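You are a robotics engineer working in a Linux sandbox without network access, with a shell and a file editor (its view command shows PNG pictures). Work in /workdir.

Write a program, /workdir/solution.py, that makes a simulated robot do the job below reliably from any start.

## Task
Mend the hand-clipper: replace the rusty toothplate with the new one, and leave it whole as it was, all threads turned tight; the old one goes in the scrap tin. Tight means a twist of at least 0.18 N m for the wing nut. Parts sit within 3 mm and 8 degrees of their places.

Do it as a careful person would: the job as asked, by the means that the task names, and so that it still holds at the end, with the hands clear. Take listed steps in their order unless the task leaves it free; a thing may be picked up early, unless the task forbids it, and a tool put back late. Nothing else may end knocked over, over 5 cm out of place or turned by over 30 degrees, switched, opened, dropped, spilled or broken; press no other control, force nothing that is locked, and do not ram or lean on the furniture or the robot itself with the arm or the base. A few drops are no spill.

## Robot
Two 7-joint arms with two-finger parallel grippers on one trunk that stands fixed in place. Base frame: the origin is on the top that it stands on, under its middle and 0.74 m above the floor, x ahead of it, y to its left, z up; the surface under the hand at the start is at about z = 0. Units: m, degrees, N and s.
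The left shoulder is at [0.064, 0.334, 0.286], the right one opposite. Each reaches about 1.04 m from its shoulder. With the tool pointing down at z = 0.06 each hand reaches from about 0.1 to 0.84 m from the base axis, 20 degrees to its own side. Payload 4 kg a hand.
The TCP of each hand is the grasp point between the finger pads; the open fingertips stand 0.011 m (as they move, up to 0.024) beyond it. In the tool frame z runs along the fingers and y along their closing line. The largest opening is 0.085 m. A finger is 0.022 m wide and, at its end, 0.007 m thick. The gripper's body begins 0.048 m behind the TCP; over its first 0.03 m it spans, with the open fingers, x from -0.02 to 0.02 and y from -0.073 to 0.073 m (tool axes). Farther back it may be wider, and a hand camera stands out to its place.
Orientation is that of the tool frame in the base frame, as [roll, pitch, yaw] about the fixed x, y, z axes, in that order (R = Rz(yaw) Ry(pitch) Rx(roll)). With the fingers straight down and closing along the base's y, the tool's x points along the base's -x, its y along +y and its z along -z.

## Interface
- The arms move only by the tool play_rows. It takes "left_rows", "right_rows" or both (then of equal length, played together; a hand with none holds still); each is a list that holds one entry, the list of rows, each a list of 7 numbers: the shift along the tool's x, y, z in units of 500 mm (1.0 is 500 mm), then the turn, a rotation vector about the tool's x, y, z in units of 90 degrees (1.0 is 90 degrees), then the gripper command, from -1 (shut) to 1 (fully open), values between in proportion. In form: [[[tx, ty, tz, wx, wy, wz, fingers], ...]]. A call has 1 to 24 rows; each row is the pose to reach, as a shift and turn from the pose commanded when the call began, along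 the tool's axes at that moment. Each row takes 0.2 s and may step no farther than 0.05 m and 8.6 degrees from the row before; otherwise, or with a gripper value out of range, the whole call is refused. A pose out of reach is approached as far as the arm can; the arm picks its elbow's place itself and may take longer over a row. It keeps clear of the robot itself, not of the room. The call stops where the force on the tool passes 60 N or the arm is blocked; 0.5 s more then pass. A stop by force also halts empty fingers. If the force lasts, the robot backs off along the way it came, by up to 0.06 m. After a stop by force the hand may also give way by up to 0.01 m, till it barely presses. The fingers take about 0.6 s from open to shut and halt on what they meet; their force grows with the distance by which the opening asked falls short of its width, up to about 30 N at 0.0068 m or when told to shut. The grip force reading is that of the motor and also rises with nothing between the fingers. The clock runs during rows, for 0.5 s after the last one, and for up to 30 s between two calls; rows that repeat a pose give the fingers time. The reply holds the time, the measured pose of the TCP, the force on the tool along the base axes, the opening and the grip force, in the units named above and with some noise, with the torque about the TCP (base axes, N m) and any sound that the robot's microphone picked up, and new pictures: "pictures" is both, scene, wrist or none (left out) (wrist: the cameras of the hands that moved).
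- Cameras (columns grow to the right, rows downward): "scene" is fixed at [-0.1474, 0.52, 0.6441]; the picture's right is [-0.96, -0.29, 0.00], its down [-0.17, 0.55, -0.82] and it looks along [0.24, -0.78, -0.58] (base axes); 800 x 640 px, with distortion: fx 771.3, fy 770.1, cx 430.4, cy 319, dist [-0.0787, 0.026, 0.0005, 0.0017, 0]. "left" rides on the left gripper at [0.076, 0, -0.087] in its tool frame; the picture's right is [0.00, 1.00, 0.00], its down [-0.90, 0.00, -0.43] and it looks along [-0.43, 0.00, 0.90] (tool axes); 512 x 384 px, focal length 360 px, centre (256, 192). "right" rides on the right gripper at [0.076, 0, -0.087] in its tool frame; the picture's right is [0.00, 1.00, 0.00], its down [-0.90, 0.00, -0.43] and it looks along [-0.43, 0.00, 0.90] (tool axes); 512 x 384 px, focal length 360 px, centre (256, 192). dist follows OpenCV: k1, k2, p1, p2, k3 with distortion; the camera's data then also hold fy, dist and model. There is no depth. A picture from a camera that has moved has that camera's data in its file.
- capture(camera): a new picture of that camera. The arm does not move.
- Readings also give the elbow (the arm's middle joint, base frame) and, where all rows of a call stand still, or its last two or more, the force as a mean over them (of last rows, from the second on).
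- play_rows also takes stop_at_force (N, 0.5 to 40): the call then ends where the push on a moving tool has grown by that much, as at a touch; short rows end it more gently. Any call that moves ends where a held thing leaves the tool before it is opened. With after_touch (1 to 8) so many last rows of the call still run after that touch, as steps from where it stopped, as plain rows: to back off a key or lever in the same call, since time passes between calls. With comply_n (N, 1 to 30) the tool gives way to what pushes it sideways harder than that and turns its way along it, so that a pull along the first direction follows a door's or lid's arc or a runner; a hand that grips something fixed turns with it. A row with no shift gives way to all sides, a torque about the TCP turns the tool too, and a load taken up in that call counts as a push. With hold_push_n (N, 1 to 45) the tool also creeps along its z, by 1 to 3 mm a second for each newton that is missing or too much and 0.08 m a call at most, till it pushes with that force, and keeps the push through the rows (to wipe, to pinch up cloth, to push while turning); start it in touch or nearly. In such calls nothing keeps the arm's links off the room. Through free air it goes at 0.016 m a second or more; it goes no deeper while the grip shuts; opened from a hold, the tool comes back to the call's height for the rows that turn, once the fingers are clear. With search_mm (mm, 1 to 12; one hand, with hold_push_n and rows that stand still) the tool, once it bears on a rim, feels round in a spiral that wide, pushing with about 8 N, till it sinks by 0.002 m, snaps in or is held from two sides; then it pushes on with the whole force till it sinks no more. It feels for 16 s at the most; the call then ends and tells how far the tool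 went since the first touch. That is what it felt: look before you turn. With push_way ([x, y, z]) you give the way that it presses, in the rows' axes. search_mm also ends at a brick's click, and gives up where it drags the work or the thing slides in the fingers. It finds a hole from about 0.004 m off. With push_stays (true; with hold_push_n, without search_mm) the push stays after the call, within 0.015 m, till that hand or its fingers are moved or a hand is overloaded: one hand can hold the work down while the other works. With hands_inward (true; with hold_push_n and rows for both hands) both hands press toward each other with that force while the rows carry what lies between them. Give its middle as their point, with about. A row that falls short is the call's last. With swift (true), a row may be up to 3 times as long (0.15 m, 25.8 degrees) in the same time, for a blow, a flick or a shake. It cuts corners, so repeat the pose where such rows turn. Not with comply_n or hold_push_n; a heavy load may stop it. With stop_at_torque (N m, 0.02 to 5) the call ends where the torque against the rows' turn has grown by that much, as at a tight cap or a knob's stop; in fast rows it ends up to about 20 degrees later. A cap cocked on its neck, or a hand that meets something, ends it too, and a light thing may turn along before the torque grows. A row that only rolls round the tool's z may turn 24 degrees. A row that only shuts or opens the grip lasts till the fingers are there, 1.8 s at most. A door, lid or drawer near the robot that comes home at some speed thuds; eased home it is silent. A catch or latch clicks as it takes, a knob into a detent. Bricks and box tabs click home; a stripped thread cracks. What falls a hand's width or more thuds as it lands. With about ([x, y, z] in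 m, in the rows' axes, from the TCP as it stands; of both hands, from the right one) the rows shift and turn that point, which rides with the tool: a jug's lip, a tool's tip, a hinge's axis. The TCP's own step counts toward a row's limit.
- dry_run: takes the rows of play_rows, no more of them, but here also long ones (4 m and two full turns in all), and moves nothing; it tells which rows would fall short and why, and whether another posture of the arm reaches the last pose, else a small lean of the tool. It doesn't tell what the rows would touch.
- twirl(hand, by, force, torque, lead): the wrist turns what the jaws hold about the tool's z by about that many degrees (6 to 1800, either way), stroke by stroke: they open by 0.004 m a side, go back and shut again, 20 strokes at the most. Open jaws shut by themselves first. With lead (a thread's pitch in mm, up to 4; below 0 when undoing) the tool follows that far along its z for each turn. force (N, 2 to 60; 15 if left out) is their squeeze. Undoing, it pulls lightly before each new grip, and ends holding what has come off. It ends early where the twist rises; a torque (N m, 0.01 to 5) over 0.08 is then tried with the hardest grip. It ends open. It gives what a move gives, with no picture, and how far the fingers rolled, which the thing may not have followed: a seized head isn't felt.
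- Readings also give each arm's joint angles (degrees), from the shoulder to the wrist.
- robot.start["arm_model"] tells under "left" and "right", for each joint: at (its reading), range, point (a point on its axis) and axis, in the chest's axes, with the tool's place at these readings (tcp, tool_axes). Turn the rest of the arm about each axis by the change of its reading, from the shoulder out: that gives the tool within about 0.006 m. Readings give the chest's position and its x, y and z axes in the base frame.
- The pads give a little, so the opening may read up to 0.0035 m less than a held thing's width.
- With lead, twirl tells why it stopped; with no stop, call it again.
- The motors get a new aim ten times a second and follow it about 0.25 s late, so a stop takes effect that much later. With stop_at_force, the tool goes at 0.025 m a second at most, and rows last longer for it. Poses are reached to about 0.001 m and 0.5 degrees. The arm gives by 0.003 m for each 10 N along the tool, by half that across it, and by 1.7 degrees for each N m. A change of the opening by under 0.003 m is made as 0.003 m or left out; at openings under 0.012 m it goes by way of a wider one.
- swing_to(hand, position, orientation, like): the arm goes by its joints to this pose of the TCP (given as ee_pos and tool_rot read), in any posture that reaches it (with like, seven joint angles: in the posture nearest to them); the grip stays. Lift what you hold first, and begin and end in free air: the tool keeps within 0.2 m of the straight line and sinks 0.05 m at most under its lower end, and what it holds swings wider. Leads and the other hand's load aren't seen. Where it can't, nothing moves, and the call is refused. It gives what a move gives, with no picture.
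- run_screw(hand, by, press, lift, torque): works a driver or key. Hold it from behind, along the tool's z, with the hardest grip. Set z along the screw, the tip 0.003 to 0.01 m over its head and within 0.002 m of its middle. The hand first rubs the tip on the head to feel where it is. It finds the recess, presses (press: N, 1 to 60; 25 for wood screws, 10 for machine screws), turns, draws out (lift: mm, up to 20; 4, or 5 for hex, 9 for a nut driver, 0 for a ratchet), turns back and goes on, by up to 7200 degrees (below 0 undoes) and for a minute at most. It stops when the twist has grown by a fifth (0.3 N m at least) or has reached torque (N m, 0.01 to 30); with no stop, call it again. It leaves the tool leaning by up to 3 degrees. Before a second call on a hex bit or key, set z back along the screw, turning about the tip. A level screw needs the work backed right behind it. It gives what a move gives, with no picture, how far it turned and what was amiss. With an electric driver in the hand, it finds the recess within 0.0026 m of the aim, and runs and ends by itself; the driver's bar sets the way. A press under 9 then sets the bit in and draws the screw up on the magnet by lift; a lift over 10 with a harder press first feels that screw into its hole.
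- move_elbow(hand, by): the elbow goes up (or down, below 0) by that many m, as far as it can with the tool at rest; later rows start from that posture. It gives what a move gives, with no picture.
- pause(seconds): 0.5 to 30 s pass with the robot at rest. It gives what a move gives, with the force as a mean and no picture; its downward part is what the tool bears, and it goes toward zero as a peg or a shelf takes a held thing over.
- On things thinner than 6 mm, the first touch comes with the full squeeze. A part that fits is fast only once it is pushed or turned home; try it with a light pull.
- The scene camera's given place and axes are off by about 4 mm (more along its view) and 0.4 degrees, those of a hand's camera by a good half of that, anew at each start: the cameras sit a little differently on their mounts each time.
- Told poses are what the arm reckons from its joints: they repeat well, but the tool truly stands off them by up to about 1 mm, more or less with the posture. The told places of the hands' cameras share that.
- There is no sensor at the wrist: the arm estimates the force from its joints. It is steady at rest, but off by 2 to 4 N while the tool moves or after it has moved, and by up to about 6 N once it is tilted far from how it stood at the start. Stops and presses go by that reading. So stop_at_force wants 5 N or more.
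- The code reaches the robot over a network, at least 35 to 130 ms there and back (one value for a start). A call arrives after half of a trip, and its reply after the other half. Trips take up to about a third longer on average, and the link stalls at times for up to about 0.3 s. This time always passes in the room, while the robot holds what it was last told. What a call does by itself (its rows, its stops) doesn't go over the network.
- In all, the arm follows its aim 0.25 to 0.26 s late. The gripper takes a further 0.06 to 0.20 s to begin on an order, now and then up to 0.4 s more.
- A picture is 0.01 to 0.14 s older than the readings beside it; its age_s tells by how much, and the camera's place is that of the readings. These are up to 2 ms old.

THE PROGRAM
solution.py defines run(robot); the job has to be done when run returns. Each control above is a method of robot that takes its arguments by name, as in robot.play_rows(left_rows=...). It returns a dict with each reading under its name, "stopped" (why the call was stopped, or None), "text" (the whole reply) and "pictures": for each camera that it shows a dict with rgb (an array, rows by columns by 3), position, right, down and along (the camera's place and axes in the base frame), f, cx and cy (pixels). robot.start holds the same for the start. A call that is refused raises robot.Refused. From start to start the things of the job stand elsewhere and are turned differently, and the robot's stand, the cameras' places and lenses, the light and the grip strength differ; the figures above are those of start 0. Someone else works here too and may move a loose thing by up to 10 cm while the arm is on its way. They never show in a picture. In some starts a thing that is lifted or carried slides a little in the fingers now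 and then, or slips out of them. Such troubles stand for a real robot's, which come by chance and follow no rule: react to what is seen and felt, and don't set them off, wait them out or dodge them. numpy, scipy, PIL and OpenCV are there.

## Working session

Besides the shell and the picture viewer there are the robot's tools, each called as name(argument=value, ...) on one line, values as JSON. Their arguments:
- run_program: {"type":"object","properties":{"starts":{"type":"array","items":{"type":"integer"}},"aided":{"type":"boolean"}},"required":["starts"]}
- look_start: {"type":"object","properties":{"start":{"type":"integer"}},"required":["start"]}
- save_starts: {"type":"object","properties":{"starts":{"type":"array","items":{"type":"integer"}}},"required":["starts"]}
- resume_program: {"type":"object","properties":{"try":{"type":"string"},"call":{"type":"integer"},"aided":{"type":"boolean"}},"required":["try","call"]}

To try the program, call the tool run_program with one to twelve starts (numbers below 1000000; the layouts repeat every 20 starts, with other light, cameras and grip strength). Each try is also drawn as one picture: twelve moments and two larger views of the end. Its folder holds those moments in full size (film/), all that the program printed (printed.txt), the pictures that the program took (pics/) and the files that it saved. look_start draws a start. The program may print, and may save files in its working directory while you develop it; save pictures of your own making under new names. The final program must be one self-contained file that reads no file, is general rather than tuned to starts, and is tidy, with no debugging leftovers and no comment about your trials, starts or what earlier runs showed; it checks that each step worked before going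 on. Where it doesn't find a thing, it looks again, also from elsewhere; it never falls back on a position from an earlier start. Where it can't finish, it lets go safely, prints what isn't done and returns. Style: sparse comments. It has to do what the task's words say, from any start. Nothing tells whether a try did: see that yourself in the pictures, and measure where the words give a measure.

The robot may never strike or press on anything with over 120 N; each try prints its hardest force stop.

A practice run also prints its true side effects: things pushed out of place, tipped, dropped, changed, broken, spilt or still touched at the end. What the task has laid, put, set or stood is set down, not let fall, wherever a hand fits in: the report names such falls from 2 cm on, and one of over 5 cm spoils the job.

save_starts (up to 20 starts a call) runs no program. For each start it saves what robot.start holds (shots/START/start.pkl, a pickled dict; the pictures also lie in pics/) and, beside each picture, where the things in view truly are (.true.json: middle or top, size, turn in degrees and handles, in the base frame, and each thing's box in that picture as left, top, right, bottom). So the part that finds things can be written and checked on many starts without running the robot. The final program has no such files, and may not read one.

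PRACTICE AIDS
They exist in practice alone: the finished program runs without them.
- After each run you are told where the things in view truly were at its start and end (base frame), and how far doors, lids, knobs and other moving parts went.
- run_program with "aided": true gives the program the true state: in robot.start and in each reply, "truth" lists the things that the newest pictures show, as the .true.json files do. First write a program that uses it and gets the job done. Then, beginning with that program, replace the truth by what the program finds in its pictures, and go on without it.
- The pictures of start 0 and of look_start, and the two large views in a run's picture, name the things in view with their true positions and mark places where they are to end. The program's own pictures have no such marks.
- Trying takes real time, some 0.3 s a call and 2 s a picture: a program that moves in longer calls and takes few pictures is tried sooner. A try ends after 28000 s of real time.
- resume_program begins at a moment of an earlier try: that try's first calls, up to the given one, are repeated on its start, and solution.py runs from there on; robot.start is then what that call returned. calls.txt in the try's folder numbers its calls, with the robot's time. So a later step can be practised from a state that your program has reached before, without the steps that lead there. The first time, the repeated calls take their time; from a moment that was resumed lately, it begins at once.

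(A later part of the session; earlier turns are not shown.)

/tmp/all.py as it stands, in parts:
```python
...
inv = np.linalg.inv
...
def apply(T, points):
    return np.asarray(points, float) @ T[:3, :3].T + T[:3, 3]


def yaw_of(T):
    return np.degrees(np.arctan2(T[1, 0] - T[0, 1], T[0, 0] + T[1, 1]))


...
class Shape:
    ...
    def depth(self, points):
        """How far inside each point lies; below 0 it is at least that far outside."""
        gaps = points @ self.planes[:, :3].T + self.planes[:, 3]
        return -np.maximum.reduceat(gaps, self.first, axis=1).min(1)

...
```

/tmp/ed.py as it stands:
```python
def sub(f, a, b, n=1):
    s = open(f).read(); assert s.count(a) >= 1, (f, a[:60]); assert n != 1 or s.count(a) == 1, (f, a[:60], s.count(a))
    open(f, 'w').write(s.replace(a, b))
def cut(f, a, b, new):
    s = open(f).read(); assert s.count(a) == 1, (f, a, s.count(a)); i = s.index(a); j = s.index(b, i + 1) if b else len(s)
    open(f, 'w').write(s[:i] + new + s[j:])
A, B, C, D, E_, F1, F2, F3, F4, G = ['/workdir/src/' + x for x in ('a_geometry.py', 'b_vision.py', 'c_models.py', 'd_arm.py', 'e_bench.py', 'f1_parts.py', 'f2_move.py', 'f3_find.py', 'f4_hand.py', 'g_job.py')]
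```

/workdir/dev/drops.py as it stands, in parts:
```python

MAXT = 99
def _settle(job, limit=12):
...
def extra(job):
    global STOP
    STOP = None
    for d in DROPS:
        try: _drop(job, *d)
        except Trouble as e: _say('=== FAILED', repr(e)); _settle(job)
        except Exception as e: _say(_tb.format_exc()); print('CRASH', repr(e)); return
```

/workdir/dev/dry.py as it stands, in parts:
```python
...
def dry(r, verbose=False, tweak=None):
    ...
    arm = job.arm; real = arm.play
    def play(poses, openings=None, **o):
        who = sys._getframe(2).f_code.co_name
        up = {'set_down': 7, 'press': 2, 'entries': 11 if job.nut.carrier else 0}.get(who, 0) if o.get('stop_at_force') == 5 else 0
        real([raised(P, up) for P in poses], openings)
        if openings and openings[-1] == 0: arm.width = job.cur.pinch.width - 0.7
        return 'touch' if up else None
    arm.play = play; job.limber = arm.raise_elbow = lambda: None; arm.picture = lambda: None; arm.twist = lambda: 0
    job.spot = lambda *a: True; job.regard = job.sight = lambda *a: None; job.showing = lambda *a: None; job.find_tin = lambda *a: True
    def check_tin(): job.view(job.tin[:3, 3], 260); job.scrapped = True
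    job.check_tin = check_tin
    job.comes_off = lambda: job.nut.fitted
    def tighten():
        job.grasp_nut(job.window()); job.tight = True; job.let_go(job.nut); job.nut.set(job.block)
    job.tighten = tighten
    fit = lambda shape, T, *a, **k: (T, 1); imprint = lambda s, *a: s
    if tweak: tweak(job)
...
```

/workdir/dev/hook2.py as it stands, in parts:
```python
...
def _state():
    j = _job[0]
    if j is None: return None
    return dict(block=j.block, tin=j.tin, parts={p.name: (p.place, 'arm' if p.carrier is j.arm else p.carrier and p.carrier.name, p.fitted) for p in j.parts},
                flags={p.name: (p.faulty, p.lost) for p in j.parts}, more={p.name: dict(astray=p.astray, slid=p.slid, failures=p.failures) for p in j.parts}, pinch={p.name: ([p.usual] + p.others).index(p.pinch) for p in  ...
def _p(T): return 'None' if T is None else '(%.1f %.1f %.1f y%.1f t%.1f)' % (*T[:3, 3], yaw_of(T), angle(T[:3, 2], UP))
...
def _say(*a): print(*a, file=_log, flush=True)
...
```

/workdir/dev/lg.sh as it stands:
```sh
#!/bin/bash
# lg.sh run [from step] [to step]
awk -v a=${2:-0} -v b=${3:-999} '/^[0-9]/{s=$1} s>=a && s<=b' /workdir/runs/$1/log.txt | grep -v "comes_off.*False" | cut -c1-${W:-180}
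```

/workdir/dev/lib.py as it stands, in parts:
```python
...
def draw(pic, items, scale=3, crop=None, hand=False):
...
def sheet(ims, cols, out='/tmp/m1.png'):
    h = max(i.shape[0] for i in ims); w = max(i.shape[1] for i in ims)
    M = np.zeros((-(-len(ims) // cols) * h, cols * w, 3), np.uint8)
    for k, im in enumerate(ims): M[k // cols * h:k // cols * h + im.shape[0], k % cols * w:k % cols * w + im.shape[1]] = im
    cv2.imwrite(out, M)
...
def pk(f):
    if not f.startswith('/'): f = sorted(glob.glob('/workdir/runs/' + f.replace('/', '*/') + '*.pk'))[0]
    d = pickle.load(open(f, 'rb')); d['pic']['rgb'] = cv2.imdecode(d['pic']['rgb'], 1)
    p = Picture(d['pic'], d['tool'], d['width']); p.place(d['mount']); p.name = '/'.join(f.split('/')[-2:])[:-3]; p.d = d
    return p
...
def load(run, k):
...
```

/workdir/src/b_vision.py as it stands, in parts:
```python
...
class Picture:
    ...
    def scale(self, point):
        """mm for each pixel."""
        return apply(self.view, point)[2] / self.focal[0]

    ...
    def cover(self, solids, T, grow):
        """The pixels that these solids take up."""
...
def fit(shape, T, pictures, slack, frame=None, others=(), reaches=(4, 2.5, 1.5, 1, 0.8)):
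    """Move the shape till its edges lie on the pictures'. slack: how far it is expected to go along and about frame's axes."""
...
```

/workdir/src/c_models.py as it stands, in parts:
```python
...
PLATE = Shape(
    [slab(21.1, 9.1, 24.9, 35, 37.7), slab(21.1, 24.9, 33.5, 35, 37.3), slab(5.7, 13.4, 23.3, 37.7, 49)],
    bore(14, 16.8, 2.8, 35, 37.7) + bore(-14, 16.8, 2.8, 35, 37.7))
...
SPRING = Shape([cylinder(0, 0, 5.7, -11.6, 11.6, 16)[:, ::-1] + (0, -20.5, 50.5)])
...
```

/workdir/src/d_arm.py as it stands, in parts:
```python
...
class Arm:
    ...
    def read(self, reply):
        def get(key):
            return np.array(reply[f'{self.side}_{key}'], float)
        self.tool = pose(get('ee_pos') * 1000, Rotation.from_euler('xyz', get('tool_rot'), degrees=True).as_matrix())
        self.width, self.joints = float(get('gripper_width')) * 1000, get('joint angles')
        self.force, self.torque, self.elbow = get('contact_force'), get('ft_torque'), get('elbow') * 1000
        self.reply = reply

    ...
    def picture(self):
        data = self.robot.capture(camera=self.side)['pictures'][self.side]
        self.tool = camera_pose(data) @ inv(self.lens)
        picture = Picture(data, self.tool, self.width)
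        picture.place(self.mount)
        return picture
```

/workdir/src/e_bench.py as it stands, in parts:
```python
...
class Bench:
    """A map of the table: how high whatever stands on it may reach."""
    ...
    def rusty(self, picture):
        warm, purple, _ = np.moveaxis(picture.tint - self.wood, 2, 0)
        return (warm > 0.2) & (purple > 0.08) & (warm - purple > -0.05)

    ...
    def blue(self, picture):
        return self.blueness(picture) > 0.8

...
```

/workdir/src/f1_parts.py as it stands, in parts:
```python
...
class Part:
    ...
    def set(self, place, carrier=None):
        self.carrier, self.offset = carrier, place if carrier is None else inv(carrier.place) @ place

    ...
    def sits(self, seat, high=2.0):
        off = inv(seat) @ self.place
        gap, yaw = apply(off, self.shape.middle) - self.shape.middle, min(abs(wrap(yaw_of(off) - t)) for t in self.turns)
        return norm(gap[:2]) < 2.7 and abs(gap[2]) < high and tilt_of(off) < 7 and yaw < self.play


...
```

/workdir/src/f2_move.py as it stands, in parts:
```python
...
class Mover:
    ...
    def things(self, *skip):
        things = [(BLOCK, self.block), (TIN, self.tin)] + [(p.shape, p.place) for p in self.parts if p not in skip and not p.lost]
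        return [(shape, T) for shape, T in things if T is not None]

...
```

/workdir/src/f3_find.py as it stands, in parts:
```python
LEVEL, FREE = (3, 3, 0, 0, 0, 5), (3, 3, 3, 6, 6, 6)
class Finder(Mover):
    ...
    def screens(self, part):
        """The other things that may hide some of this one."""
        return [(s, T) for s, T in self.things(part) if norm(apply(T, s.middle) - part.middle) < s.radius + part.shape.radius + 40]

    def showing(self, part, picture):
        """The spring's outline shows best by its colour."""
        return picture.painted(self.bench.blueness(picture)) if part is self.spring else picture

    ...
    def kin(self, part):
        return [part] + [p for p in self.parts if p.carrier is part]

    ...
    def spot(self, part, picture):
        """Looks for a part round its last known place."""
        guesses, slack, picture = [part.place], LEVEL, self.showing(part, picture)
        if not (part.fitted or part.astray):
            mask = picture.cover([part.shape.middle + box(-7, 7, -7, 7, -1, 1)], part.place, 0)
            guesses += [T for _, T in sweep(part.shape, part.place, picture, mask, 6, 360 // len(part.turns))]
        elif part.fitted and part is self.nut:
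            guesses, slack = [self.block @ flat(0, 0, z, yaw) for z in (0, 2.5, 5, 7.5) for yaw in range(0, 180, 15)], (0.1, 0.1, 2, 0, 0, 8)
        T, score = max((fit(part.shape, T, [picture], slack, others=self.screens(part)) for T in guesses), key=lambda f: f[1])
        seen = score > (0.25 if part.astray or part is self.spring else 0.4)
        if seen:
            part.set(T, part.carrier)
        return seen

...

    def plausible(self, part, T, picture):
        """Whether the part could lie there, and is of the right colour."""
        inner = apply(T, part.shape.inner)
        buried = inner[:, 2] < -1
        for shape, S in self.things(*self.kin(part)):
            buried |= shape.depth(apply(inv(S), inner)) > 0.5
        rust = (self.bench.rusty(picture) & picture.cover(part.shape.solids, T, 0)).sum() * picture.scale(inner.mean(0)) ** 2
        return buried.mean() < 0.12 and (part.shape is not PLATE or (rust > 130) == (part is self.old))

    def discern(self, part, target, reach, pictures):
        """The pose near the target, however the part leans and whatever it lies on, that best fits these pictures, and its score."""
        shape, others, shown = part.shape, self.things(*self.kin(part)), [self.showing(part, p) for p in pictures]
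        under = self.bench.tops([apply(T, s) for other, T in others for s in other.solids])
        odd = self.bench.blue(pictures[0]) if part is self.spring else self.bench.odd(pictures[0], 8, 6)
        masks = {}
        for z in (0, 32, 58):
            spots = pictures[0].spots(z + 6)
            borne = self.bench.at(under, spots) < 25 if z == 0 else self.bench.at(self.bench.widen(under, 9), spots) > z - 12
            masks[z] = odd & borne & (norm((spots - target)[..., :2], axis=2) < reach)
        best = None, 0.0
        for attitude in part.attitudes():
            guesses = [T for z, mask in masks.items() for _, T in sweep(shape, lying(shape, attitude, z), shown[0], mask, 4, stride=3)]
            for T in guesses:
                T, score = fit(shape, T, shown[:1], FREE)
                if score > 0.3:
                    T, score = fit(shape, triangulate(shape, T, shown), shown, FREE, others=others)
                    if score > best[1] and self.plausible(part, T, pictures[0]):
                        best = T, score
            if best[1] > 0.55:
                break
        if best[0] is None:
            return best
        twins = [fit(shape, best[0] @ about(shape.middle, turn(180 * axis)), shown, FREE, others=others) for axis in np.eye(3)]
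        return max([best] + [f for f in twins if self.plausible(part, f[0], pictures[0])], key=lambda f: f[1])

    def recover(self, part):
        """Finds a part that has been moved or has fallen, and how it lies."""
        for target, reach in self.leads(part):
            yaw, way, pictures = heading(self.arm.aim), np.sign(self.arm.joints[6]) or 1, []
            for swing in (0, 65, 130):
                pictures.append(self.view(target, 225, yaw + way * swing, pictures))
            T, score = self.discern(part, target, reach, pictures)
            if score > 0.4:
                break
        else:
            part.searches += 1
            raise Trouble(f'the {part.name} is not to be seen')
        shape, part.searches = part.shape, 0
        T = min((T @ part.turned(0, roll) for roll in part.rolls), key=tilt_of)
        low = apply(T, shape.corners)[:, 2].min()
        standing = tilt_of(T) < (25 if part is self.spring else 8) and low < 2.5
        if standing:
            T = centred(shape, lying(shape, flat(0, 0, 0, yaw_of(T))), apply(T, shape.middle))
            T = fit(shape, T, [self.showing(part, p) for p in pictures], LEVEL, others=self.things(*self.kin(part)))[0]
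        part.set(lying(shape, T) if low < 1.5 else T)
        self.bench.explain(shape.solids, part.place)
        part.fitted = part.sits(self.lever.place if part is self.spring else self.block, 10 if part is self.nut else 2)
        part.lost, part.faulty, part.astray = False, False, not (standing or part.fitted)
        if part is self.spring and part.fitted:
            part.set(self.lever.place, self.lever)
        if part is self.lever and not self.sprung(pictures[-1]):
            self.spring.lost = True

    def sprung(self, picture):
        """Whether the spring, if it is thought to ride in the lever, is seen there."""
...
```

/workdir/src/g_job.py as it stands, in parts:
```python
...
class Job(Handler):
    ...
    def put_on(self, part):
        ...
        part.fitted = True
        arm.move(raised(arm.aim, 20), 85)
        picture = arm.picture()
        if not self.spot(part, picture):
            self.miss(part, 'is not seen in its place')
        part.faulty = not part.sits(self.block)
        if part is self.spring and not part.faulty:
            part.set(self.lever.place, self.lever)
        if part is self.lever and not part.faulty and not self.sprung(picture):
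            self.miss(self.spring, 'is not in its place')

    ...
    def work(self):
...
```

```bash
cd /workdir; ls runs/021_start23/*.pk | xargs -n1 basename | tr '\n' ' '; echo; ls runs/021_start23/*.sv | wc -l
```

```text
001_tour-survey.pk 002_tour-survey.pk 003_tour-survey.pk 004_tour-survey.pk 005_tour-survey.pk 006_tour-survey.pk 007_tour-survey.pk 008_view-survey.pk 009_view-survey.pk 010_view-survey.pk 011_view-survey.pk 012_reach_for-grasp_nut.pk 013_unscrew-attempt.pk 014_set_down-f.pk 015_park-attempt.pk 016_reach_for-pick.pk 017_pick-f.pk 018_set_down-f.pk 019_park-attempt.pk 020_reach_for-pick.pk 021_pick-f.pk 022_set_down-f.pk 023_park-attempt.pk 024_reach_for-pick.pk 025_pick-f.pk 026_set_down-f.pk 027_park-attempt.pk 028_reach_for-pick.pk 029_pick-f.pk 030_set_down-f.pk 031_park-attempt.pk 032_reach_for-pick.pk 033_pick-f.pk 034_scrap-attempt.pk 035_set_down-f.pk 036_view-look_at_tin.pk 037_reach_for-pick.pk 038_pick-f.pk 039_sight-entries.pk 040_sight-entries.pk 041_put_on-attempt.pk 042_reach_for-pick.pk 043_pick-f.pk 044_sight-entries.pk 045_sight-entries.pk 046_put_on-attempt.pk 047_reach_for-pick.pk 048_pick-f.pk 049_sight-entries.pk 050_sight-entries.pk 051_put_on-attempt.pk 052_reach_for-pick.pk 053_pick-f.pk 054_sight-entries.pk 055_sight-entries.pk 056_put_on-attempt.pk 057_reach_for-pick.pk 058_view-recover.pk 059_reach_for-pick.pk 060_pick-f.pk 061_sight-entries.pk 062_sight-entries.pk 063_put_on-attempt.pk 064_reach_for-pick.pk 065_pick-f.pk 066_sight-entries.pk 067_sight-entries.pk 068_reach_for-grasp_nut.pk 069_view-look_at_tin.pk 070_view-look_at_tin.pk 071_view-genexpr.pk 
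29
```

```bash
cd /workdir; cat > /tmp/a4.py <<'E'
__name__='x'
exec(open('/tmp/a2.py').read())
job=load('024_start23',int(sorted(glob.glob('/workdir/runs/024_start23/state*.sv'))[5][-5:-3]))
ims=[]
def check(p, lever=None):
    st=p.d['state']; 
    by = {q.name: q for q in job.parts}; by['arm'] = job.arm
    job.block, job.tin = st['block'], st['tin']
    for q in job.parts:
        if q.name in st['parts']:
            place, c, q.fitted = st['parts'][q.name]
            if place is not None: q.set(place)
    if lever is not None: job.lever.set(lever)
    job.spot(job.lever,p) if lever is None else 0
    s=job.spring; s.set(job.lever.place, job.lever); s.fitted=True
    T,score=fit(s.shape,s.place,[job.showing(s,p)],LEVEL,others=job.screens(s))
    m=p.cover(s.shape.solids,s.place,0); off=inv(job.lever.place)@T
    print(p.name[-34:], 'score %.2f'%score, 'blue %.2f'%job.bench.blue(p)[m].mean(), apply(off,s.shape.middle)-s.shape.middle, '%.1f'%yaw_of(off), job.sprung(p))
    ims.append(draw(p,[(SPRING,T)],2,(110,90)))
for r in ['020_start20','021_start22','021_start23','021_start29','021_start30','021_start39']+[f.split('/')[-1] for f in glob.glob('/workdir/runs/012*')]:
    fs=sorted(glob.glob(f'/workdir/runs/{r}/*.pk'))
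    if len(fs)<12: continue
    job.bench.wood=Bench([pk(f) for f in fs[:7]][:7]).wood
    for f in fs:
        if 'put_on' in f:
            p=pk(f); st=p.d['state']
            if st and st['parts']['finger lever'][2] and not st['parts']['head cover'][2]: check(p)
job.bench.wood=Bench([pk(f) for f in sorted(glob.glob('/workdir/runs/021_start23/*.pk'))[:7]]).wood
for n in (104,131):
    d=pickle.load(open(f'/workdir/runs/024_start23/discern{n}.dc','rb'))
    for k in (n-2,n-1,n): check(pk(f'024_start23/{k}'), d['T'])
sheet(ims,6)
E
python /tmp/a4.py 2>&1 | cut -c1-170
```

```text
020_start20/079_put_on-attempt score 0.54 blue 0.89 [-0.59 -0.55 -0.  ] -1.9 True
021_start22/055_put_on-attempt score 0.36 blue 0.94 [-1.08  0.47  0.  ] 2.1 True
021_start23/051_put_on-attempt score 0.44 blue 0.92 [-0.19  0.05  0.  ] -0.5 True
021_start29/259_put_on-attempt score 0.60 blue 0.88 [ 0.17 -0.75  0.  ] 0.4 True
021_start30/057_put_on-attempt score 0.50 blue 0.96 [-0.87 -0.21 -0.  ] 0.1 True
021_start39/067_put_on-attempt score 0.58 blue 0.88 [-0.75 -0.99  0.  ] 0.3 True
024_start23/102_view-recover score 0.27 blue 0.00 [-1.05  0.01 -0.31] -0.3 True
024_start23/103_view-recover score 0.15 blue 0.00 [-0.34 -0.26 -0.03] 5.5 False
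024_start23/104_view-recover score 0.20 blue 0.00 [-0.61 -3.74  0.86] 0.5 False
024_start23/129_view-recover score 0.17 blue 0.00 [-0.05  0.04 -0.03] 0.5 False
024_start23/130_view-recover score 0.13 blue 0.00 [-1.42 -0.45 -0.28] -0.4 False
024_start23/131_view-recover score 0.17 blue 0.00 [-1.42 -1.18 -0.08] -0.4 False
```

View /tmp/m1.png

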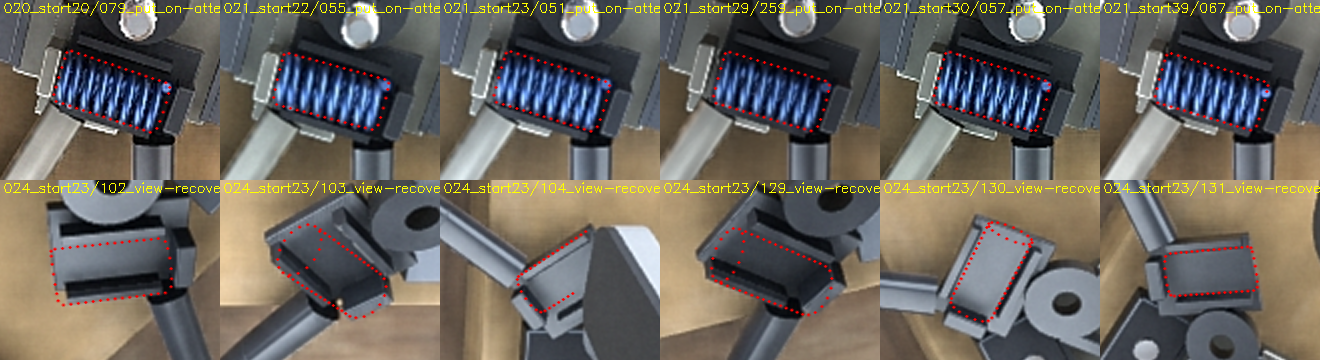

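```bash
cd /workdir; cat > /tmp/e.py <<'E'
exec(open('/tmp/ed.py').read())
sub(F3,'''        seen = score > (0.25 if part.astray or part is self.spring else 0.4)
''','''        seen = self.hued(part, T, picture) if part is self.spring else score > (0.25 if part.astray else 0.4)
''')
sub(F3,'''        guesses, slack, picture = [part.place], LEVEL, self.showing(part, picture)
''','''        guesses, slack, picture = [part.place], LEVEL, self.showing(part, picture)
''')
cut(F3,"    def plausible(self","    def discern(",'''    def hued(self, part, T, picture):
        """Whether the picture shows the part's colour there."""
        mask, area = picture.cover(part.shape.solids, T, 0), picture.scale(apply(T, part.shape.middle)) ** 2
        if part is self.spring:
            return self.bench.blue(picture)[mask].sum() > 0.45 * mask.sum()
        return part.shape is not PLATE or (self.bench.rusty(picture)[mask].sum() * area > 130) == (part is self.old)

    def plausible(self, part, T, picture):
        inner = apply(T, part.shape.inner)
        buried = inner[:, 2] < -1
        for shape, S in self.things(*self.kin(part)):
            buried |= shape.depth(apply(inv(S), inner)) > 0.5
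        return buried.mean() < 0.12 and self.hued(part, T, picture)

''')
cut(F3,"        if part is self.lever and not self.sprung(",None,'''        if part is self.lever and not self.sprung(pictures):
            self.spring.lost = True

    def sprung(self, pictures):
        """Whether the spring, if it is thought to ride in the lever, is seen there."""
        spring = self.spring
        if spring.carrier is not self.lever:
            return True
        spring.fitted = any(self.spot(spring, picture) for picture in pictures) and spring.sits(self.lever.place)
        spring.set(self.lever.place, self.lever if spring.fitted else None)
        return spring.fitted
''')
sub(G,"not self.sprung(picture)","not self.sprung([picture])")
E
python /tmp/e.py; sed -i 's/job.sprung(p))/job.sprung([p]))/' /tmp/a4.py; python /tmp/a4.py | cut -c1-150; sed -i "s/more={p.name: dict(astray=p.astray, slid=p.slid, failures=p.failures)/more={p.name: dict(astray=p.astray, slid=p.slid, failures=p.failures, searches=p.searches)/" dev/hook2.py; sed -i 's/job.showing = lambda \*a: None;/job.showing = lambda *a: None; job.sprung = lambda *a: True;/' dev/dry.py; python dev/dry.py 021_start23 021_start22 021_start39 2>&1 | cut -c1-200; ls runs/021_start23/*.sv | head -3
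```

```text
020_start20/079_put_on-attempt score 0.54 blue 0.89 [-0.59 -0.55 -0.  ] -1.9 True
021_start22/055_put_on-attempt score 0.36 blue 0.94 [-1.08  0.47  0.  ] 2.1 True
021_start23/051_put_on-attempt score 0.44 blue 0.92 [-0.19  0.05  0.  ] -0.5 True
021_start29/259_put_on-attempt score 0.60 blue 0.88 [ 0.17 -0.75  0.  ] 0.4 True
021_start30/057_put_on-attempt score 0.50 blue 0.96 [-0.87 -0.21 -0.  ] 0.1 True
021_start39/067_put_on-attempt score 0.58 blue 0.88 [-0.75 -0.99  0.  ] 0.3 True
024_start23/102_view-recover score 0.27 blue 0.00 [-1.05  0.01 -0.31] -0.3 False
024_start23/103_view-recover score 0.15 blue 0.00 [-0.34 -0.26 -0.03] 5.5 False
024_start23/104_view-recover score 0.20 blue 0.00 [-0.61 -3.74  0.86] 0.5 False
024_start23/129_view-recover score 0.17 blue 0.00 [-0.05  0.04 -0.03] 0.5 False
024_start23/130_view-recover score 0.13 blue 0.00 [-1.42 -0.45 -0.28] -0.4 False
024_start23/131_view-recover score 0.17 blue 0.00 [-1.42 -1.18 -0.08] -0.4 False
021_start23 steps 26 troubles 0 gap 55 pick up the thumb handle | top [124, 122, 125, 122, 122, 127, 118, 118, 122, 138, 130] strain 10 cpu 18
021_start22 steps 28 troubles 0 gap 21 lay the wing nut aside | top [125, 122, 195, 206, 178, 62, 127, 174, 202, 122, 138, 130] strain 49 cpu 10
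021_start39 steps 28 troubles 0 gap 30 lay the washer aside | top [125, 122, 125, 122, 122, 62, 127, 118, 118, 122, 138, 130] strain 14 cpu 21
runs/021_start23/state01.sv
runs/021_start23/state02.sv
runs/021_start23/state03.sv
```

```bash
cd /workdir; python - <<'E'
s=open('dev/drops.py').read()
s=s.replace("MAXT = 99","MAXT = 9")
s+='''    if globals().get('GO_ON'):
        try: job.work()
        except _Stop: print('too many troubles')
        except Exception as e: _say(_tb.format_exc()); print('CRASH', repr(e))
'''
s=s.replace("except Exception as e: _say(_tb.format_exc()); print('CRASH', repr(e)); return","except _Stop: return print('too many troubles')\n        except Exception as e: _say(_tb.format_exc()); print('CRASH', repr(e)); return")
open('dev/drops.py','w').write(s)
E
(cat dev/drops.py; echo "GO_ON = True; DROPS = [('lever', (45, -70), 70, 0, 20)]") > /tmp/x.py; STOP=13 dev/build.sh runs/021_start23/state13.sv /tmp/x.py
```

```text
resume at call 205
```

resume_program(try="021_start23", call=205, aided=true)

```text
start 23: the program ran to its end; ended at 815 s after 324 calls; force stops 0; side effects: none; picture: runs/025_start23/film.png
truly, at the start (base frame, m): new toothplate middle [0.363, -0.113, 0.007], turned -128.0 degrees; thumb handle middle [0.272, -0.279, 0.044], turned 0.0 degrees; finger lever middle [0.303, -0.274, 0.047], turned 0.0 degrees; head cover middle [0.29, -0.216, 0.051], turned 0.0 degrees; brass washer middle [0.29, -0.215, 0.066], turned 0.0 degrees; wing nut middle [0.29, -0.215, 0.079], turned 0.0 degrees; rusty toothplate middle [0.29, -0.193, 0.042], turned 0.0 degrees; scrap tin top [0.279, 0.019, 0.004], turned 121.0 degrees; clipper leaflet middle [0.591, -0.24, 0.133], turned -94.0 degrees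; scrap tin middle [0.279, 0.019, 0.012], turned 121.0 degrees
truly, at the end (base frame, m): new toothplate middle [0.29, -0.193, 0.042], turned 0.0 degrees; thumb handle middle [0.272, -0.28, 0.044], turned 0.0 degrees; finger lever middle [0.302, -0.274, 0.047], turned 0.0 degrees; head cover middle [0.289, -0.217, 0.051], turned 0.0 degrees; brass washer middle [0.289, -0.215, 0.065], turned 6.0 degrees; wing nut middle [0.29, -0.215, 0.079], turned 70.0 degrees; rusty toothplate middle [0.279, 0.018, 0.011], turned 0.0 degrees; scrap tin top [0.279, 0.019, 0.004], turned 121.0 degrees; clipper leaflet middle [0.591, -0.24, 0.133], turned -94.0 degrees; scrap tin middle [0.279, 0.019, 0.012], turned 121.0 degrees; brass thumb nut middle [0.11, -0.515, 0.007], turned -89.0 degrees
stopped at 13
pick up the wing nut: the wing nut is not where it was
The clipper is mended.
```

```bash
cd /workdir; W=200 dev/lg.sh 025_start23 | grep -v "regard\|block" | head -150
```

```text
=== DROP lever (45, -70) 70 0 20 0
   t335 spot #37 finger lever (158.4 -94.6 -41.5 y-29.8 t0.0) w85.3 True  score 0.62
   t346 pick #38 finger lever (158.5 -93.9 -29.4 y-30.1 t0.1) w9.5 None  score 0.54
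      play {'stop_at_force': 6} None at [ 336.8 -273.4   97.2] goal [ 336.15 -273.08   96.02] F [-0.5 -0.8  1.7] tq [0.1 0.1 0.1] q7 146.0 []
   TROUBLE Slipped('test') call 223 at (336.3 -272.8 96.0 y37.6 t179.9) 
      play {'stop_at_force': 20} None at [ 336.2 -273.2  135.3] goal [ 336.15 -273.08  135.  ] F [-0.1  0.3  0.3] tq [ 0.01  0.01 -0.05] q7 147.5 []
   truth [('finger lever', [0.382, -0.273, 0.028], 50.0, 18, [-0.001, 0.056]), ('coil spring', [0.348, -0.258, 0.042], 50.0, 20, [0.032, 0.051])]
13 find the finger lever | call 226 t 362 cpu 1
      discern #43 finger lever [ 392.72 -274.68    8.  ] 100.16195977802212 score 0.63 cpu 12 [ 382.41 -274.02   28.11] yaw 49 tilt 18 ([0.382, -0.273, 0.028], 50.0, 18, [-0.001, 0.056])
   t374 spot #43 spring (318.1 -245.5 -1.2 y50.0 t17.8) w84.8 True  score 0.50
   t374 recover #43 finger lever (317.4 -244.4 -1.2 y49.1 t17.8) w84.8 None   fitted False astray True
14 pick up the finger lever | call 235 t 374 cpu 15
   t387 choose_grip #43 finger lever (317.4 -244.4 -1.2 y49.1 t17.8) w84.8 (379.3 -261.1 51.4 y90.2 t171.9)   pinch 9.3 lean [-4.5   6.77  0.  ]
   t391 spot #44 finger lever (317.9 -244.8 -1.2 y49.3 t17.8) w84.8 True  score 0.64
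   t391 choose_grip #44 finger lever (317.9 -244.8 -1.2 y49.3 t17.8) w84.8 (379.9 -261.3 51.4 y90.4 t171.9)   pinch 9.3 lean [-4.53  6.76  0.  ]
   t399 pick #45 finger lever (317.9 -245.4 39.8 y49.6 t17.9) w9.5 None  score 0.56
15 lay the finger lever aside | call 243 t 399 cpu 15
   t400 parking #45 finger lever (318.0 -245.1 39.5 y49.6 t17.9) w9.5 (204.4 -62.2 -41.5 y-39.8 t0.0)  
      play {'stop_at_force': 5} touch at [ 188.7 -104.7   26.5] goal [ 188.9  -104.91   20.41] F [-0.4  0.3  0.1] tq [ 0.09 -0.05  0.08] q7 -70.7 []
   t421 set_down #46 finger lever (204.4 -62.2 -41.5 y-39.8 t0.0) w20.0 None  
   t421 spot #47 finger lever (204.1 -61.7 -41.5 y-39.9 t0.0) w20.0 True  score 0.61
=== RESULT lever True
16 pick up the new toothplate | call 256 t 421 cpu 17
   t432 spot #48 new toothplate (347.2 -100.9 -35.0 y-127.5 t0.0) w84.8 True  score 0.59
   t440 pick #49 new toothplate (347.0 -100.3 -22.1 y-127.9 t0.0) w12.0 None  score 0.51
17 put on the new toothplate | call 266 t 440 cpu 17
      play {'stop_at_force': 5} None at [ 290.1 -196.3   64.7] goal [ 290.13 -196.46   64.71] F [-0.7  2.8  1. ] tq [-0.05  0.11  0.08] q7 34.3 []
      play {'stop_at_force': 5} None at [ 290.1 -196.2   64.6] goal [ 290.13 -196.46   62.71] F [-0.7  2.4  3.9] tq [-0.08  0.11  0.08] q7 34.4 []
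   t457 press #51  w12.0 -0.11  
      play {'stop_at_force': 5} None at [ 290.2 -196.2   64.6] goal [ 290.13 -195.46   62.71] F [-0.5  1.8  3.6] tq [-0.09  0.12  0.1 ] q7 34.4 []
   t459 press #51  w12.0 -0.11  
   t463 spot #52 new toothplate (290.3 -215.3 -0.0 y0.5 t0.0) w85.3 True  score 0.58
18 pick up the thumb handle | call 286 t 463 cpu 18
   t469 spot #53 thumb handle (411.4 9.5 -35.0 y29.1 t0.0) w85.3 True  score 0.70
   t478 pick #54 thumb handle (411.2 9.4 -22.5 y29.3 t0.1) w9.5 None  score 0.62
19 put on the thumb handle | call 296 t 478 cpu 18
      play {'stop_at_force': 5} None at [ 276.2 -262.7   97. ] goal [ 275.87 -262.72   97.33] F [ 0.1 -0.3 -1.2] tq [0.03 0.15 0.03] q7 -138.1 []
      play {'stop_at_force': 8} None at [ 276.  -262.7   66.7] goal [ 275.87 -262.72   64.33] F [-0.2  1.1  3.2] tq [0.12 0.14 0.08] q7 -138.7 []
      play {'stop_at_force': 5} None at [ 276.7 -262.8   63.2] goal [ 275.87 -262.72   59.33] F [0.1 2.4 5.7] tq [-0.19  0.22  0.  ] q7 -138.3 []
   t496 press #56  w9.5 1.87  
      play {'stop_at_force': 5} touch at [ 275.9 -263.4   63. ] goal [ 275.87 -263.82   59.33] F [-0.3  0.9  0.3] tq [-0.04  0.18 -0.02] q7 -138.2 []
   t498 press #56  w9.5 1.67  
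      play {'stop_at_force': 5} None at [ 275.2 -262.4   62.2] goal [ 274.77 -262.72   59.33] F [1.  0.8 3.1] tq [-0.21  0.28 -0.04] q7 -138.2 []
   t500 press #56  w9.5 0.87  
      play {'stop_at_force': 5} None at [ 276.  -263.5   62. ] goal [ 275.87 -263.42   59.33] F [-0.6  2.9  3.9] tq [-0.15  0.31 -0.08] q7 -138.1 []
   t502 press #56  w9.5 0.67  
   t506 spot #57 thumb handle (290.3 -216.5 -0.0 y-0.2 t0.0) w85.3 True  score 0.60
20 pick up the finger lever | call 320 t 506 cpu 19
   t510 spot #58 finger lever (204.3 -62.4 -41.5 y-40.2 t0.0) w85.3 True  score 0.63
   t519 pick #59 finger lever (204.4 -62.8 -29.1 y-39.8 t0.1) w9.5 None  score 0.51
21 put on the finger lever | call 332 t 519 cpu 20
      play {'stop_at_force': 5} None at [ 307.7 -263.7   96.7] goal [ 307.66 -263.3    96.64] F [ 0.   0.5 -0.9] tq [0.06 0.18 0.04] q7 -166.4 []
      play {'stop_at_force': 8} None at [ 307.6 -263.4   70.1] goal [ 307.66 -263.3    70.14] F [-0.8 -0.3 -0.3] tq [0.04 0.03 0.16] q7 -166.0 []
      play {'stop_at_force': 5} touch at [ 307.5 -263.5   67.6] goal [ 307.66 -263.3    65.14] F [-1.6  0.3  0.8] tq [ 0.   -0.04  0.17] q7 -165.9 []
   t535 press #61  w9.5 0.46  
   t538 spot #62 finger lever (289.9 -215.6 -0.0 y0.2 t0.0) w84.8 True  score 0.61
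   t538 spot #62 spring (290.4 -216.6 -0.0 y-0.5 t0.0) w84.8 True  score 0.55
22 pick up the head cover | call 350 t 538 cpu 20
   t541 spot #63 head cover (404.2 -211.2 -40.0 y-0.1 t0.0) w84.8 True  score 0.77
   t548 pick #64 head cover (404.5 -211.0 -27.6 y-0.2 t0.1) w42.8 None  score 0.30
23 put on the head cover | call 359 t 548 cpu 21
      play {'stop_at_force': 11} None at [ 290.4 -215.2   86.8] goal [ 290.11 -215.29   85.93] F [ 0.9  3.  -0.4] tq [ 0.22  0.06 -0.1 ] q7 -148.0 []
      play {'stop_at_force': 8} touch at [ 290.3 -215.2   82. ] goal [ 290.11 -215.29   75.63] F [ 0.1  1.6 -0.2] tq [ 0.14  0.06 -0.07] q7 -147.8 []
      play {'stop_at_force': 5} touch at [ 290.1 -215.1   81.2] goal [ 290.11 -215.29   70.63] F [ 1.4  1.6 -1.4] tq [ 0.18  0.04 -0.07] q7 -147.9 []
   t563 press #66  w42.8 8.57  
      play {'stop_at_force': 5} touch at [ 290.3 -215.3   80.8] goal [ 290.11 -216.39   70.63] F [0.5 3.9 0.1] tq [ 0.19 -0.02 -0.08] q7 -147.9 []
   t566 press #66  w42.8 8.17  
      play {'stop_at_force': 5} None at [ 289.9 -215.1   72.2] goal [ 289.01 -215.29   70.63] F [1.7 3.8 1.4] tq [ 0.11 -0.03 -0.08] q7 -147.9 []
   t569 press #66  w42.8 -0.43  
      play {'stop_at_force': 5} None at [ 289.9 -215.    72.2] goal [ 290.11 -214.79   70.63] F [0.  2.  1.4] tq [ 0.09  0.01 -0.08] q7 -147.7 []
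   t571 press #66  w42.8 -0.43  
   t574 spot #67 head cover (289.8 -216.0 -0.0 y0.0 t0.0) w85.3 True  score 0.71
24 pick up the washer | call 384 t 574 cpu 21
   t586 spot #68 washer (187.9 -213.1 -62.0 y22.8 t0.0) w85.3 True  score 0.78
   t598 pick #69 washer (187.9 -213.9 -49.9 y23.7 t0.2) w19.5 None  score 0.78
25 put on the washer | call 399 t 598 cpu 22
      askew False elbow off 61 roll off -13 [ 67.1  51.6 -17.2  81.1  17.6  49.8 127.3] (187.9 -213.2 38.0 y143.1 t179.9)
      play {'stop_at_force': 11} None at [ 290.  -215.4   96.9] goal [ 290.07 -215.35   96.98] F [-1.2  0.1 -0.6] tq [-0.08 -0.07  0.06] q7 133.2 []
      play {'stop_at_force': 8} None at [ 290.  -215.6   90.7] goal [ 290.07 -215.35   90.98] F [-1.   0.4  0. ] tq [-0.15  0.    0.11] q7 133.0 []
      play {'stop_at_force': 5} None at [ 290.3 -215.9   87.6] goal [ 290.07 -215.35   85.98] F [-1.4  1.3  2.3] tq [-0.11 -0.01  0.04] q7 133.0 []
   t613 press #71  w19.5 -0.38  
   t617 spot #72 washer (290.0 -215.8 -0.0 y30.9 t0.0) w85.3 True  score 0.61
26 pick up the wing nut | call 417 t 617 cpu 22
   t620 spot #73 wing nut (283.0 -115.7 -70.0 y-20.6 t0.0) w85.3 False  score 0.01
   TROUBLE Trouble('the wing nut is not where it was') call 421 at (282.7 -116.0 72.0 y-90.7 t179.9) olution.py", line 936, in miss
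      play {'stop_at_force': 20} None at [ 282.9 -115.6  131.9] goal [ 283.03 -115.65  132.13] F [-1.  -0.3 -0.1] tq [0.07 0.05 0.02] q7 135.6 []
27 find the wing nut | call 423 t 625 cpu 22
      discern #77 wing nut [ 229.43 -142.7     8.  ] 33.27156260422189 score 0.56 cpu 1 [ 228.79 -141.56    9.44] yaw 156 tilt 1 ([0.229, -0.141, 0.01], 157.0, 0, [0.0, 0.019])
   t634 recover #77 wing nut (228.8 -141.6 -70.0 y156.2 t0.0) w85.3 None   fitted False astray False
28 pick up the wing nut | call 432 t 634 cpu 23
   t638 spot #78 wing nut (228.3 -141.4 -70.0 y156.4 t0.0) w85.3 True  score 0.63
   t648 pick #79 wing nut (229.3 -141.3 -58.5 y156.6 t0.2) w14.0 None  score 0.50
29 put on the wing nut | call 444 t 648 cpu 24
      play {'stop_at_force': 5} touch at [ 289.7 -215.2  102.6] goal [ 289.72 -215.69   91.4 ] F [ 0.4 -1.1 -3.9] tq [0.11 0.08 0.02] q7 -56.3 []
30 tighten the wing nut | call 462 t 669 cpu 24
   t673 spot #82 wing nut (290.3 -215.7 6.6 y20.9 t0.0) w85.3 True  score 0.55
      twist 0.13 h 21 z 104.1 w 14.0
      play {'stop_at_torque': 0.45} None at [ 290.7 -215.4  104.1] goal [ 290.26 -215.74  103.66] F [ 1.3  0.4 -0.4] tq [0.11 0.09 0.16] q7 102.2 []
      play {'stop_at_torque': 0.45} None at [ 290.9 -215.4  103.7] goal [ 290.26 -215.74  103.16] F [0.  1.  1.3] tq [ 0.01  0.13 -0.04] q7 90.8 []
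      play {'stop_at_torque': 0.45} None at [ 290.8 -215.4  103.6] goal [ 290.26 -215.74  102.66] F [-1.1  1.9  2.7] tq [0.13 0.19 0.02] q7 89.9 []
      play {'stop_at_torque': 0.45} None at [ 291.  -215.5  102.2] goal [ 290.26 -215.74  102.16] F [ 0.7  2.9 -1.6] tq [0.06 0.05 0.1 ] q7 88.8 []
      play {'stop_at_torque': 0.45} None at [ 290.9 -215.3  101.8] goal [ 290.26 -215.74  101.66] F [ 0.1  1.  -0.3] tq [-0.11  0.16  0.09] q7 87.8 []
      play {'stop_at_torque': 0.45} None at [ 290.8 -215.4  101.3] goal [ 290.26 -215.74  101.16] F [-0.8  0.3 -0.2] tq [0.03 0.11 0.08] q7 90.9 []
      play {'stop_at_torque': 0.45} None at [ 290.1 -215.4  101.3] goal [ 290.26 -215.74  100.66] F [-1.   1.4  1.4] tq [ 0.18  0.02 -0.12] q7 88.7 []
      play {'stop_at_torque': 0.45} None at [ 290.9 -215.4  101. ] goal [ 290.26 -215.74  100.16] F [-0.2  2.8  1.5] tq [ 0.1  -0.1   0.05] q7 90.4 []
      play {'stop_at_torque': 0.45} None at [ 290.3 -215.5  100.5] goal [ 290.26 -215.74   99.66] F [-0.5  1.2  1.4] tq [0.16 0.06 0.12] q7 88.3 []
      play {'stop_at_torque': 0.45} None at [ 290.3 -215.5   99.3] goal [ 290.26 -215.74   99.16] F [-0.9 -0.3 -1.5] tq [0.17 0.12 0.02] q7 90.6 []
      play {'stop_at_torque': 0.45} None at [ 290.8 -215.5   98.8] goal [ 290.26 -215.74   98.66] F [-0.8  1.3 -0.7] tq [-0.2  -0.04 -0.13] q7 88.8 []
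      play {'stop_at_torque': 0.45} None at [ 290.4 -215.5   98.8] goal [ 290.26 -215.74   98.16] F [-1.4  1.   1.1] tq [ 0.01 -0.03 -0.01] q7 90.6 []
      play {'stop_at_torque': 0.45} touch at [ 290.2 -215.3   98.1] goal [ 290.26 -215.74   97.66] F [-0.1  0.3 -0.6] tq [-0.15  0.2  -0.19] q7 15.7 []
      twist 0.33 h 81 z 98.1 w 13.2
      twist 0.49 h 70 z 98.1 w 13.5
      twist 0.64 h 58 z 98.1 w 13.5
      twist 0.71 h 46 z 98.1 w 14.0
31 look the work over | call 523 t 807 cpu 25
   t810 find_tin #83  w85.3 True  
   t810 check_tin #83  w85.3 None  
   t813 spot #84 wing nut (290.3 -215.8 0.7 y70.6 t0.0) w85.3 True  score 0.62
32 None | call 528 t 813 cpu 27
```

View /workdir/runs/025_start23/film.png

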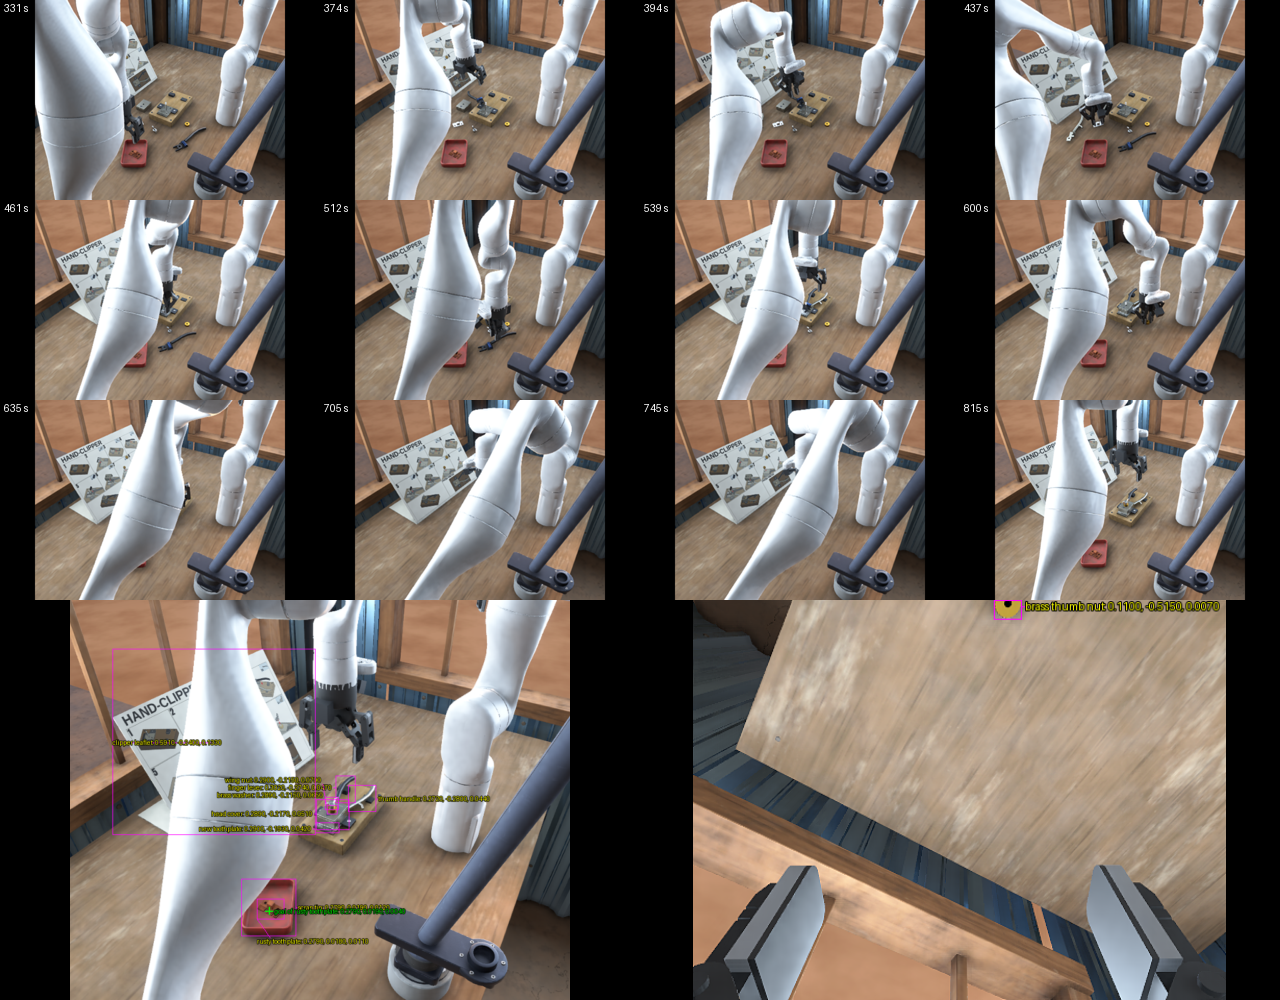

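```bash
cd /workdir; (cat dev/drops.py; echo "GO_ON = True; DROPS = [('lever', (20, -70), 70, 0, 0, -42), ('handle', (-8, -50), 86, 0, 10)]") > /tmp/x.py; STOP=13 dev/build.sh runs/021_start23/state13.sv /tmp/x.py
```

```text
resume at call 205
```

resume_program(try="021_start23", call=205, aided=true)

```text
start 23: the program ran to its end; ended at 3004 s after 689 calls; force stops 0; side effects: none; picture: runs/026_start23/film.png
truly, at the start (base frame, m): new toothplate middle [0.363, -0.113, 0.007], turned -128.0 degrees; thumb handle middle [0.272, -0.279, 0.044], turned 0.0 degrees; finger lever middle [0.303, -0.274, 0.047], turned 0.0 degrees; head cover middle [0.29, -0.216, 0.051], turned 0.0 degrees; brass washer middle [0.29, -0.215, 0.066], turned 0.0 degrees; wing nut middle [0.29, -0.215, 0.079], turned 0.0 degrees; rusty toothplate middle [0.29, -0.193, 0.042], turned 0.0 degrees; scrap tin top [0.279, 0.019, 0.004], turned 121.0 degrees; clipper leaflet middle [0.591, -0.24, 0.133], turned -94.0 degrees; scrap tin middle [0.279, 0.019, 0.012], turned 121.0 degrees
truly, at the end (base frame, m): new toothplate middle [0.363, -0.113, 0.007], turned -128.0 degrees; finger lever middle [0.14, -0.151, 0.005], turned -30.0 degrees; head cover middle [0.404, -0.212, 0.011], turned 0.0 degrees; wing nut middle [0.283, -0.115, 0.01], turned 159.0 degrees; rusty toothplate middle [0.279, 0.018, 0.011], turned 0.0 degrees; scrap tin top [0.279, 0.019, 0.004], turned 121.0 degrees; scrap tin middle [0.279, 0.019, 0.012], turned 121.0 degrees; clamp disc middle [0.34, 0.33, 0.008], turned -90.0 degrees; clipper leaflet middle [0.591, -0.24, 0.133], turned -94.0 degrees; brass thumb nut middle [0.11, -0.515, 0.007], turned -89.0 degrees
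stopped at 13
find the thumb handle: the thumb handle is not to be seen
find the thumb handle: the thumb handle is not to be seen
    short [324.1 380.5 126.9] t 1405.2 ['left hand out of reach, approached as far as the arm can: row 1 (row 1: joint 1, 7 at its end (1 is at the shoulder); short by 0.006 m and 0.0 degrees)']
find the thumb handle: the arm did not get where it was sent
    blocked [ 168.5 -216.6  118.3] t 1427.5 ["stopped in row 8 (left hand): the arm was blocked (arm near the robot's body); the commanded pose is now the measured one"]
find the thumb handle: the arm did not get where it was sent
find the thumb handle: the thumb handle is not to be seen
find the thumb handle: the thumb handle is not to be seen
find the thumb handle: the thumb handle is not to be seen
find the thumb handle: the thumb handle is not to be seen
too many troubles
```

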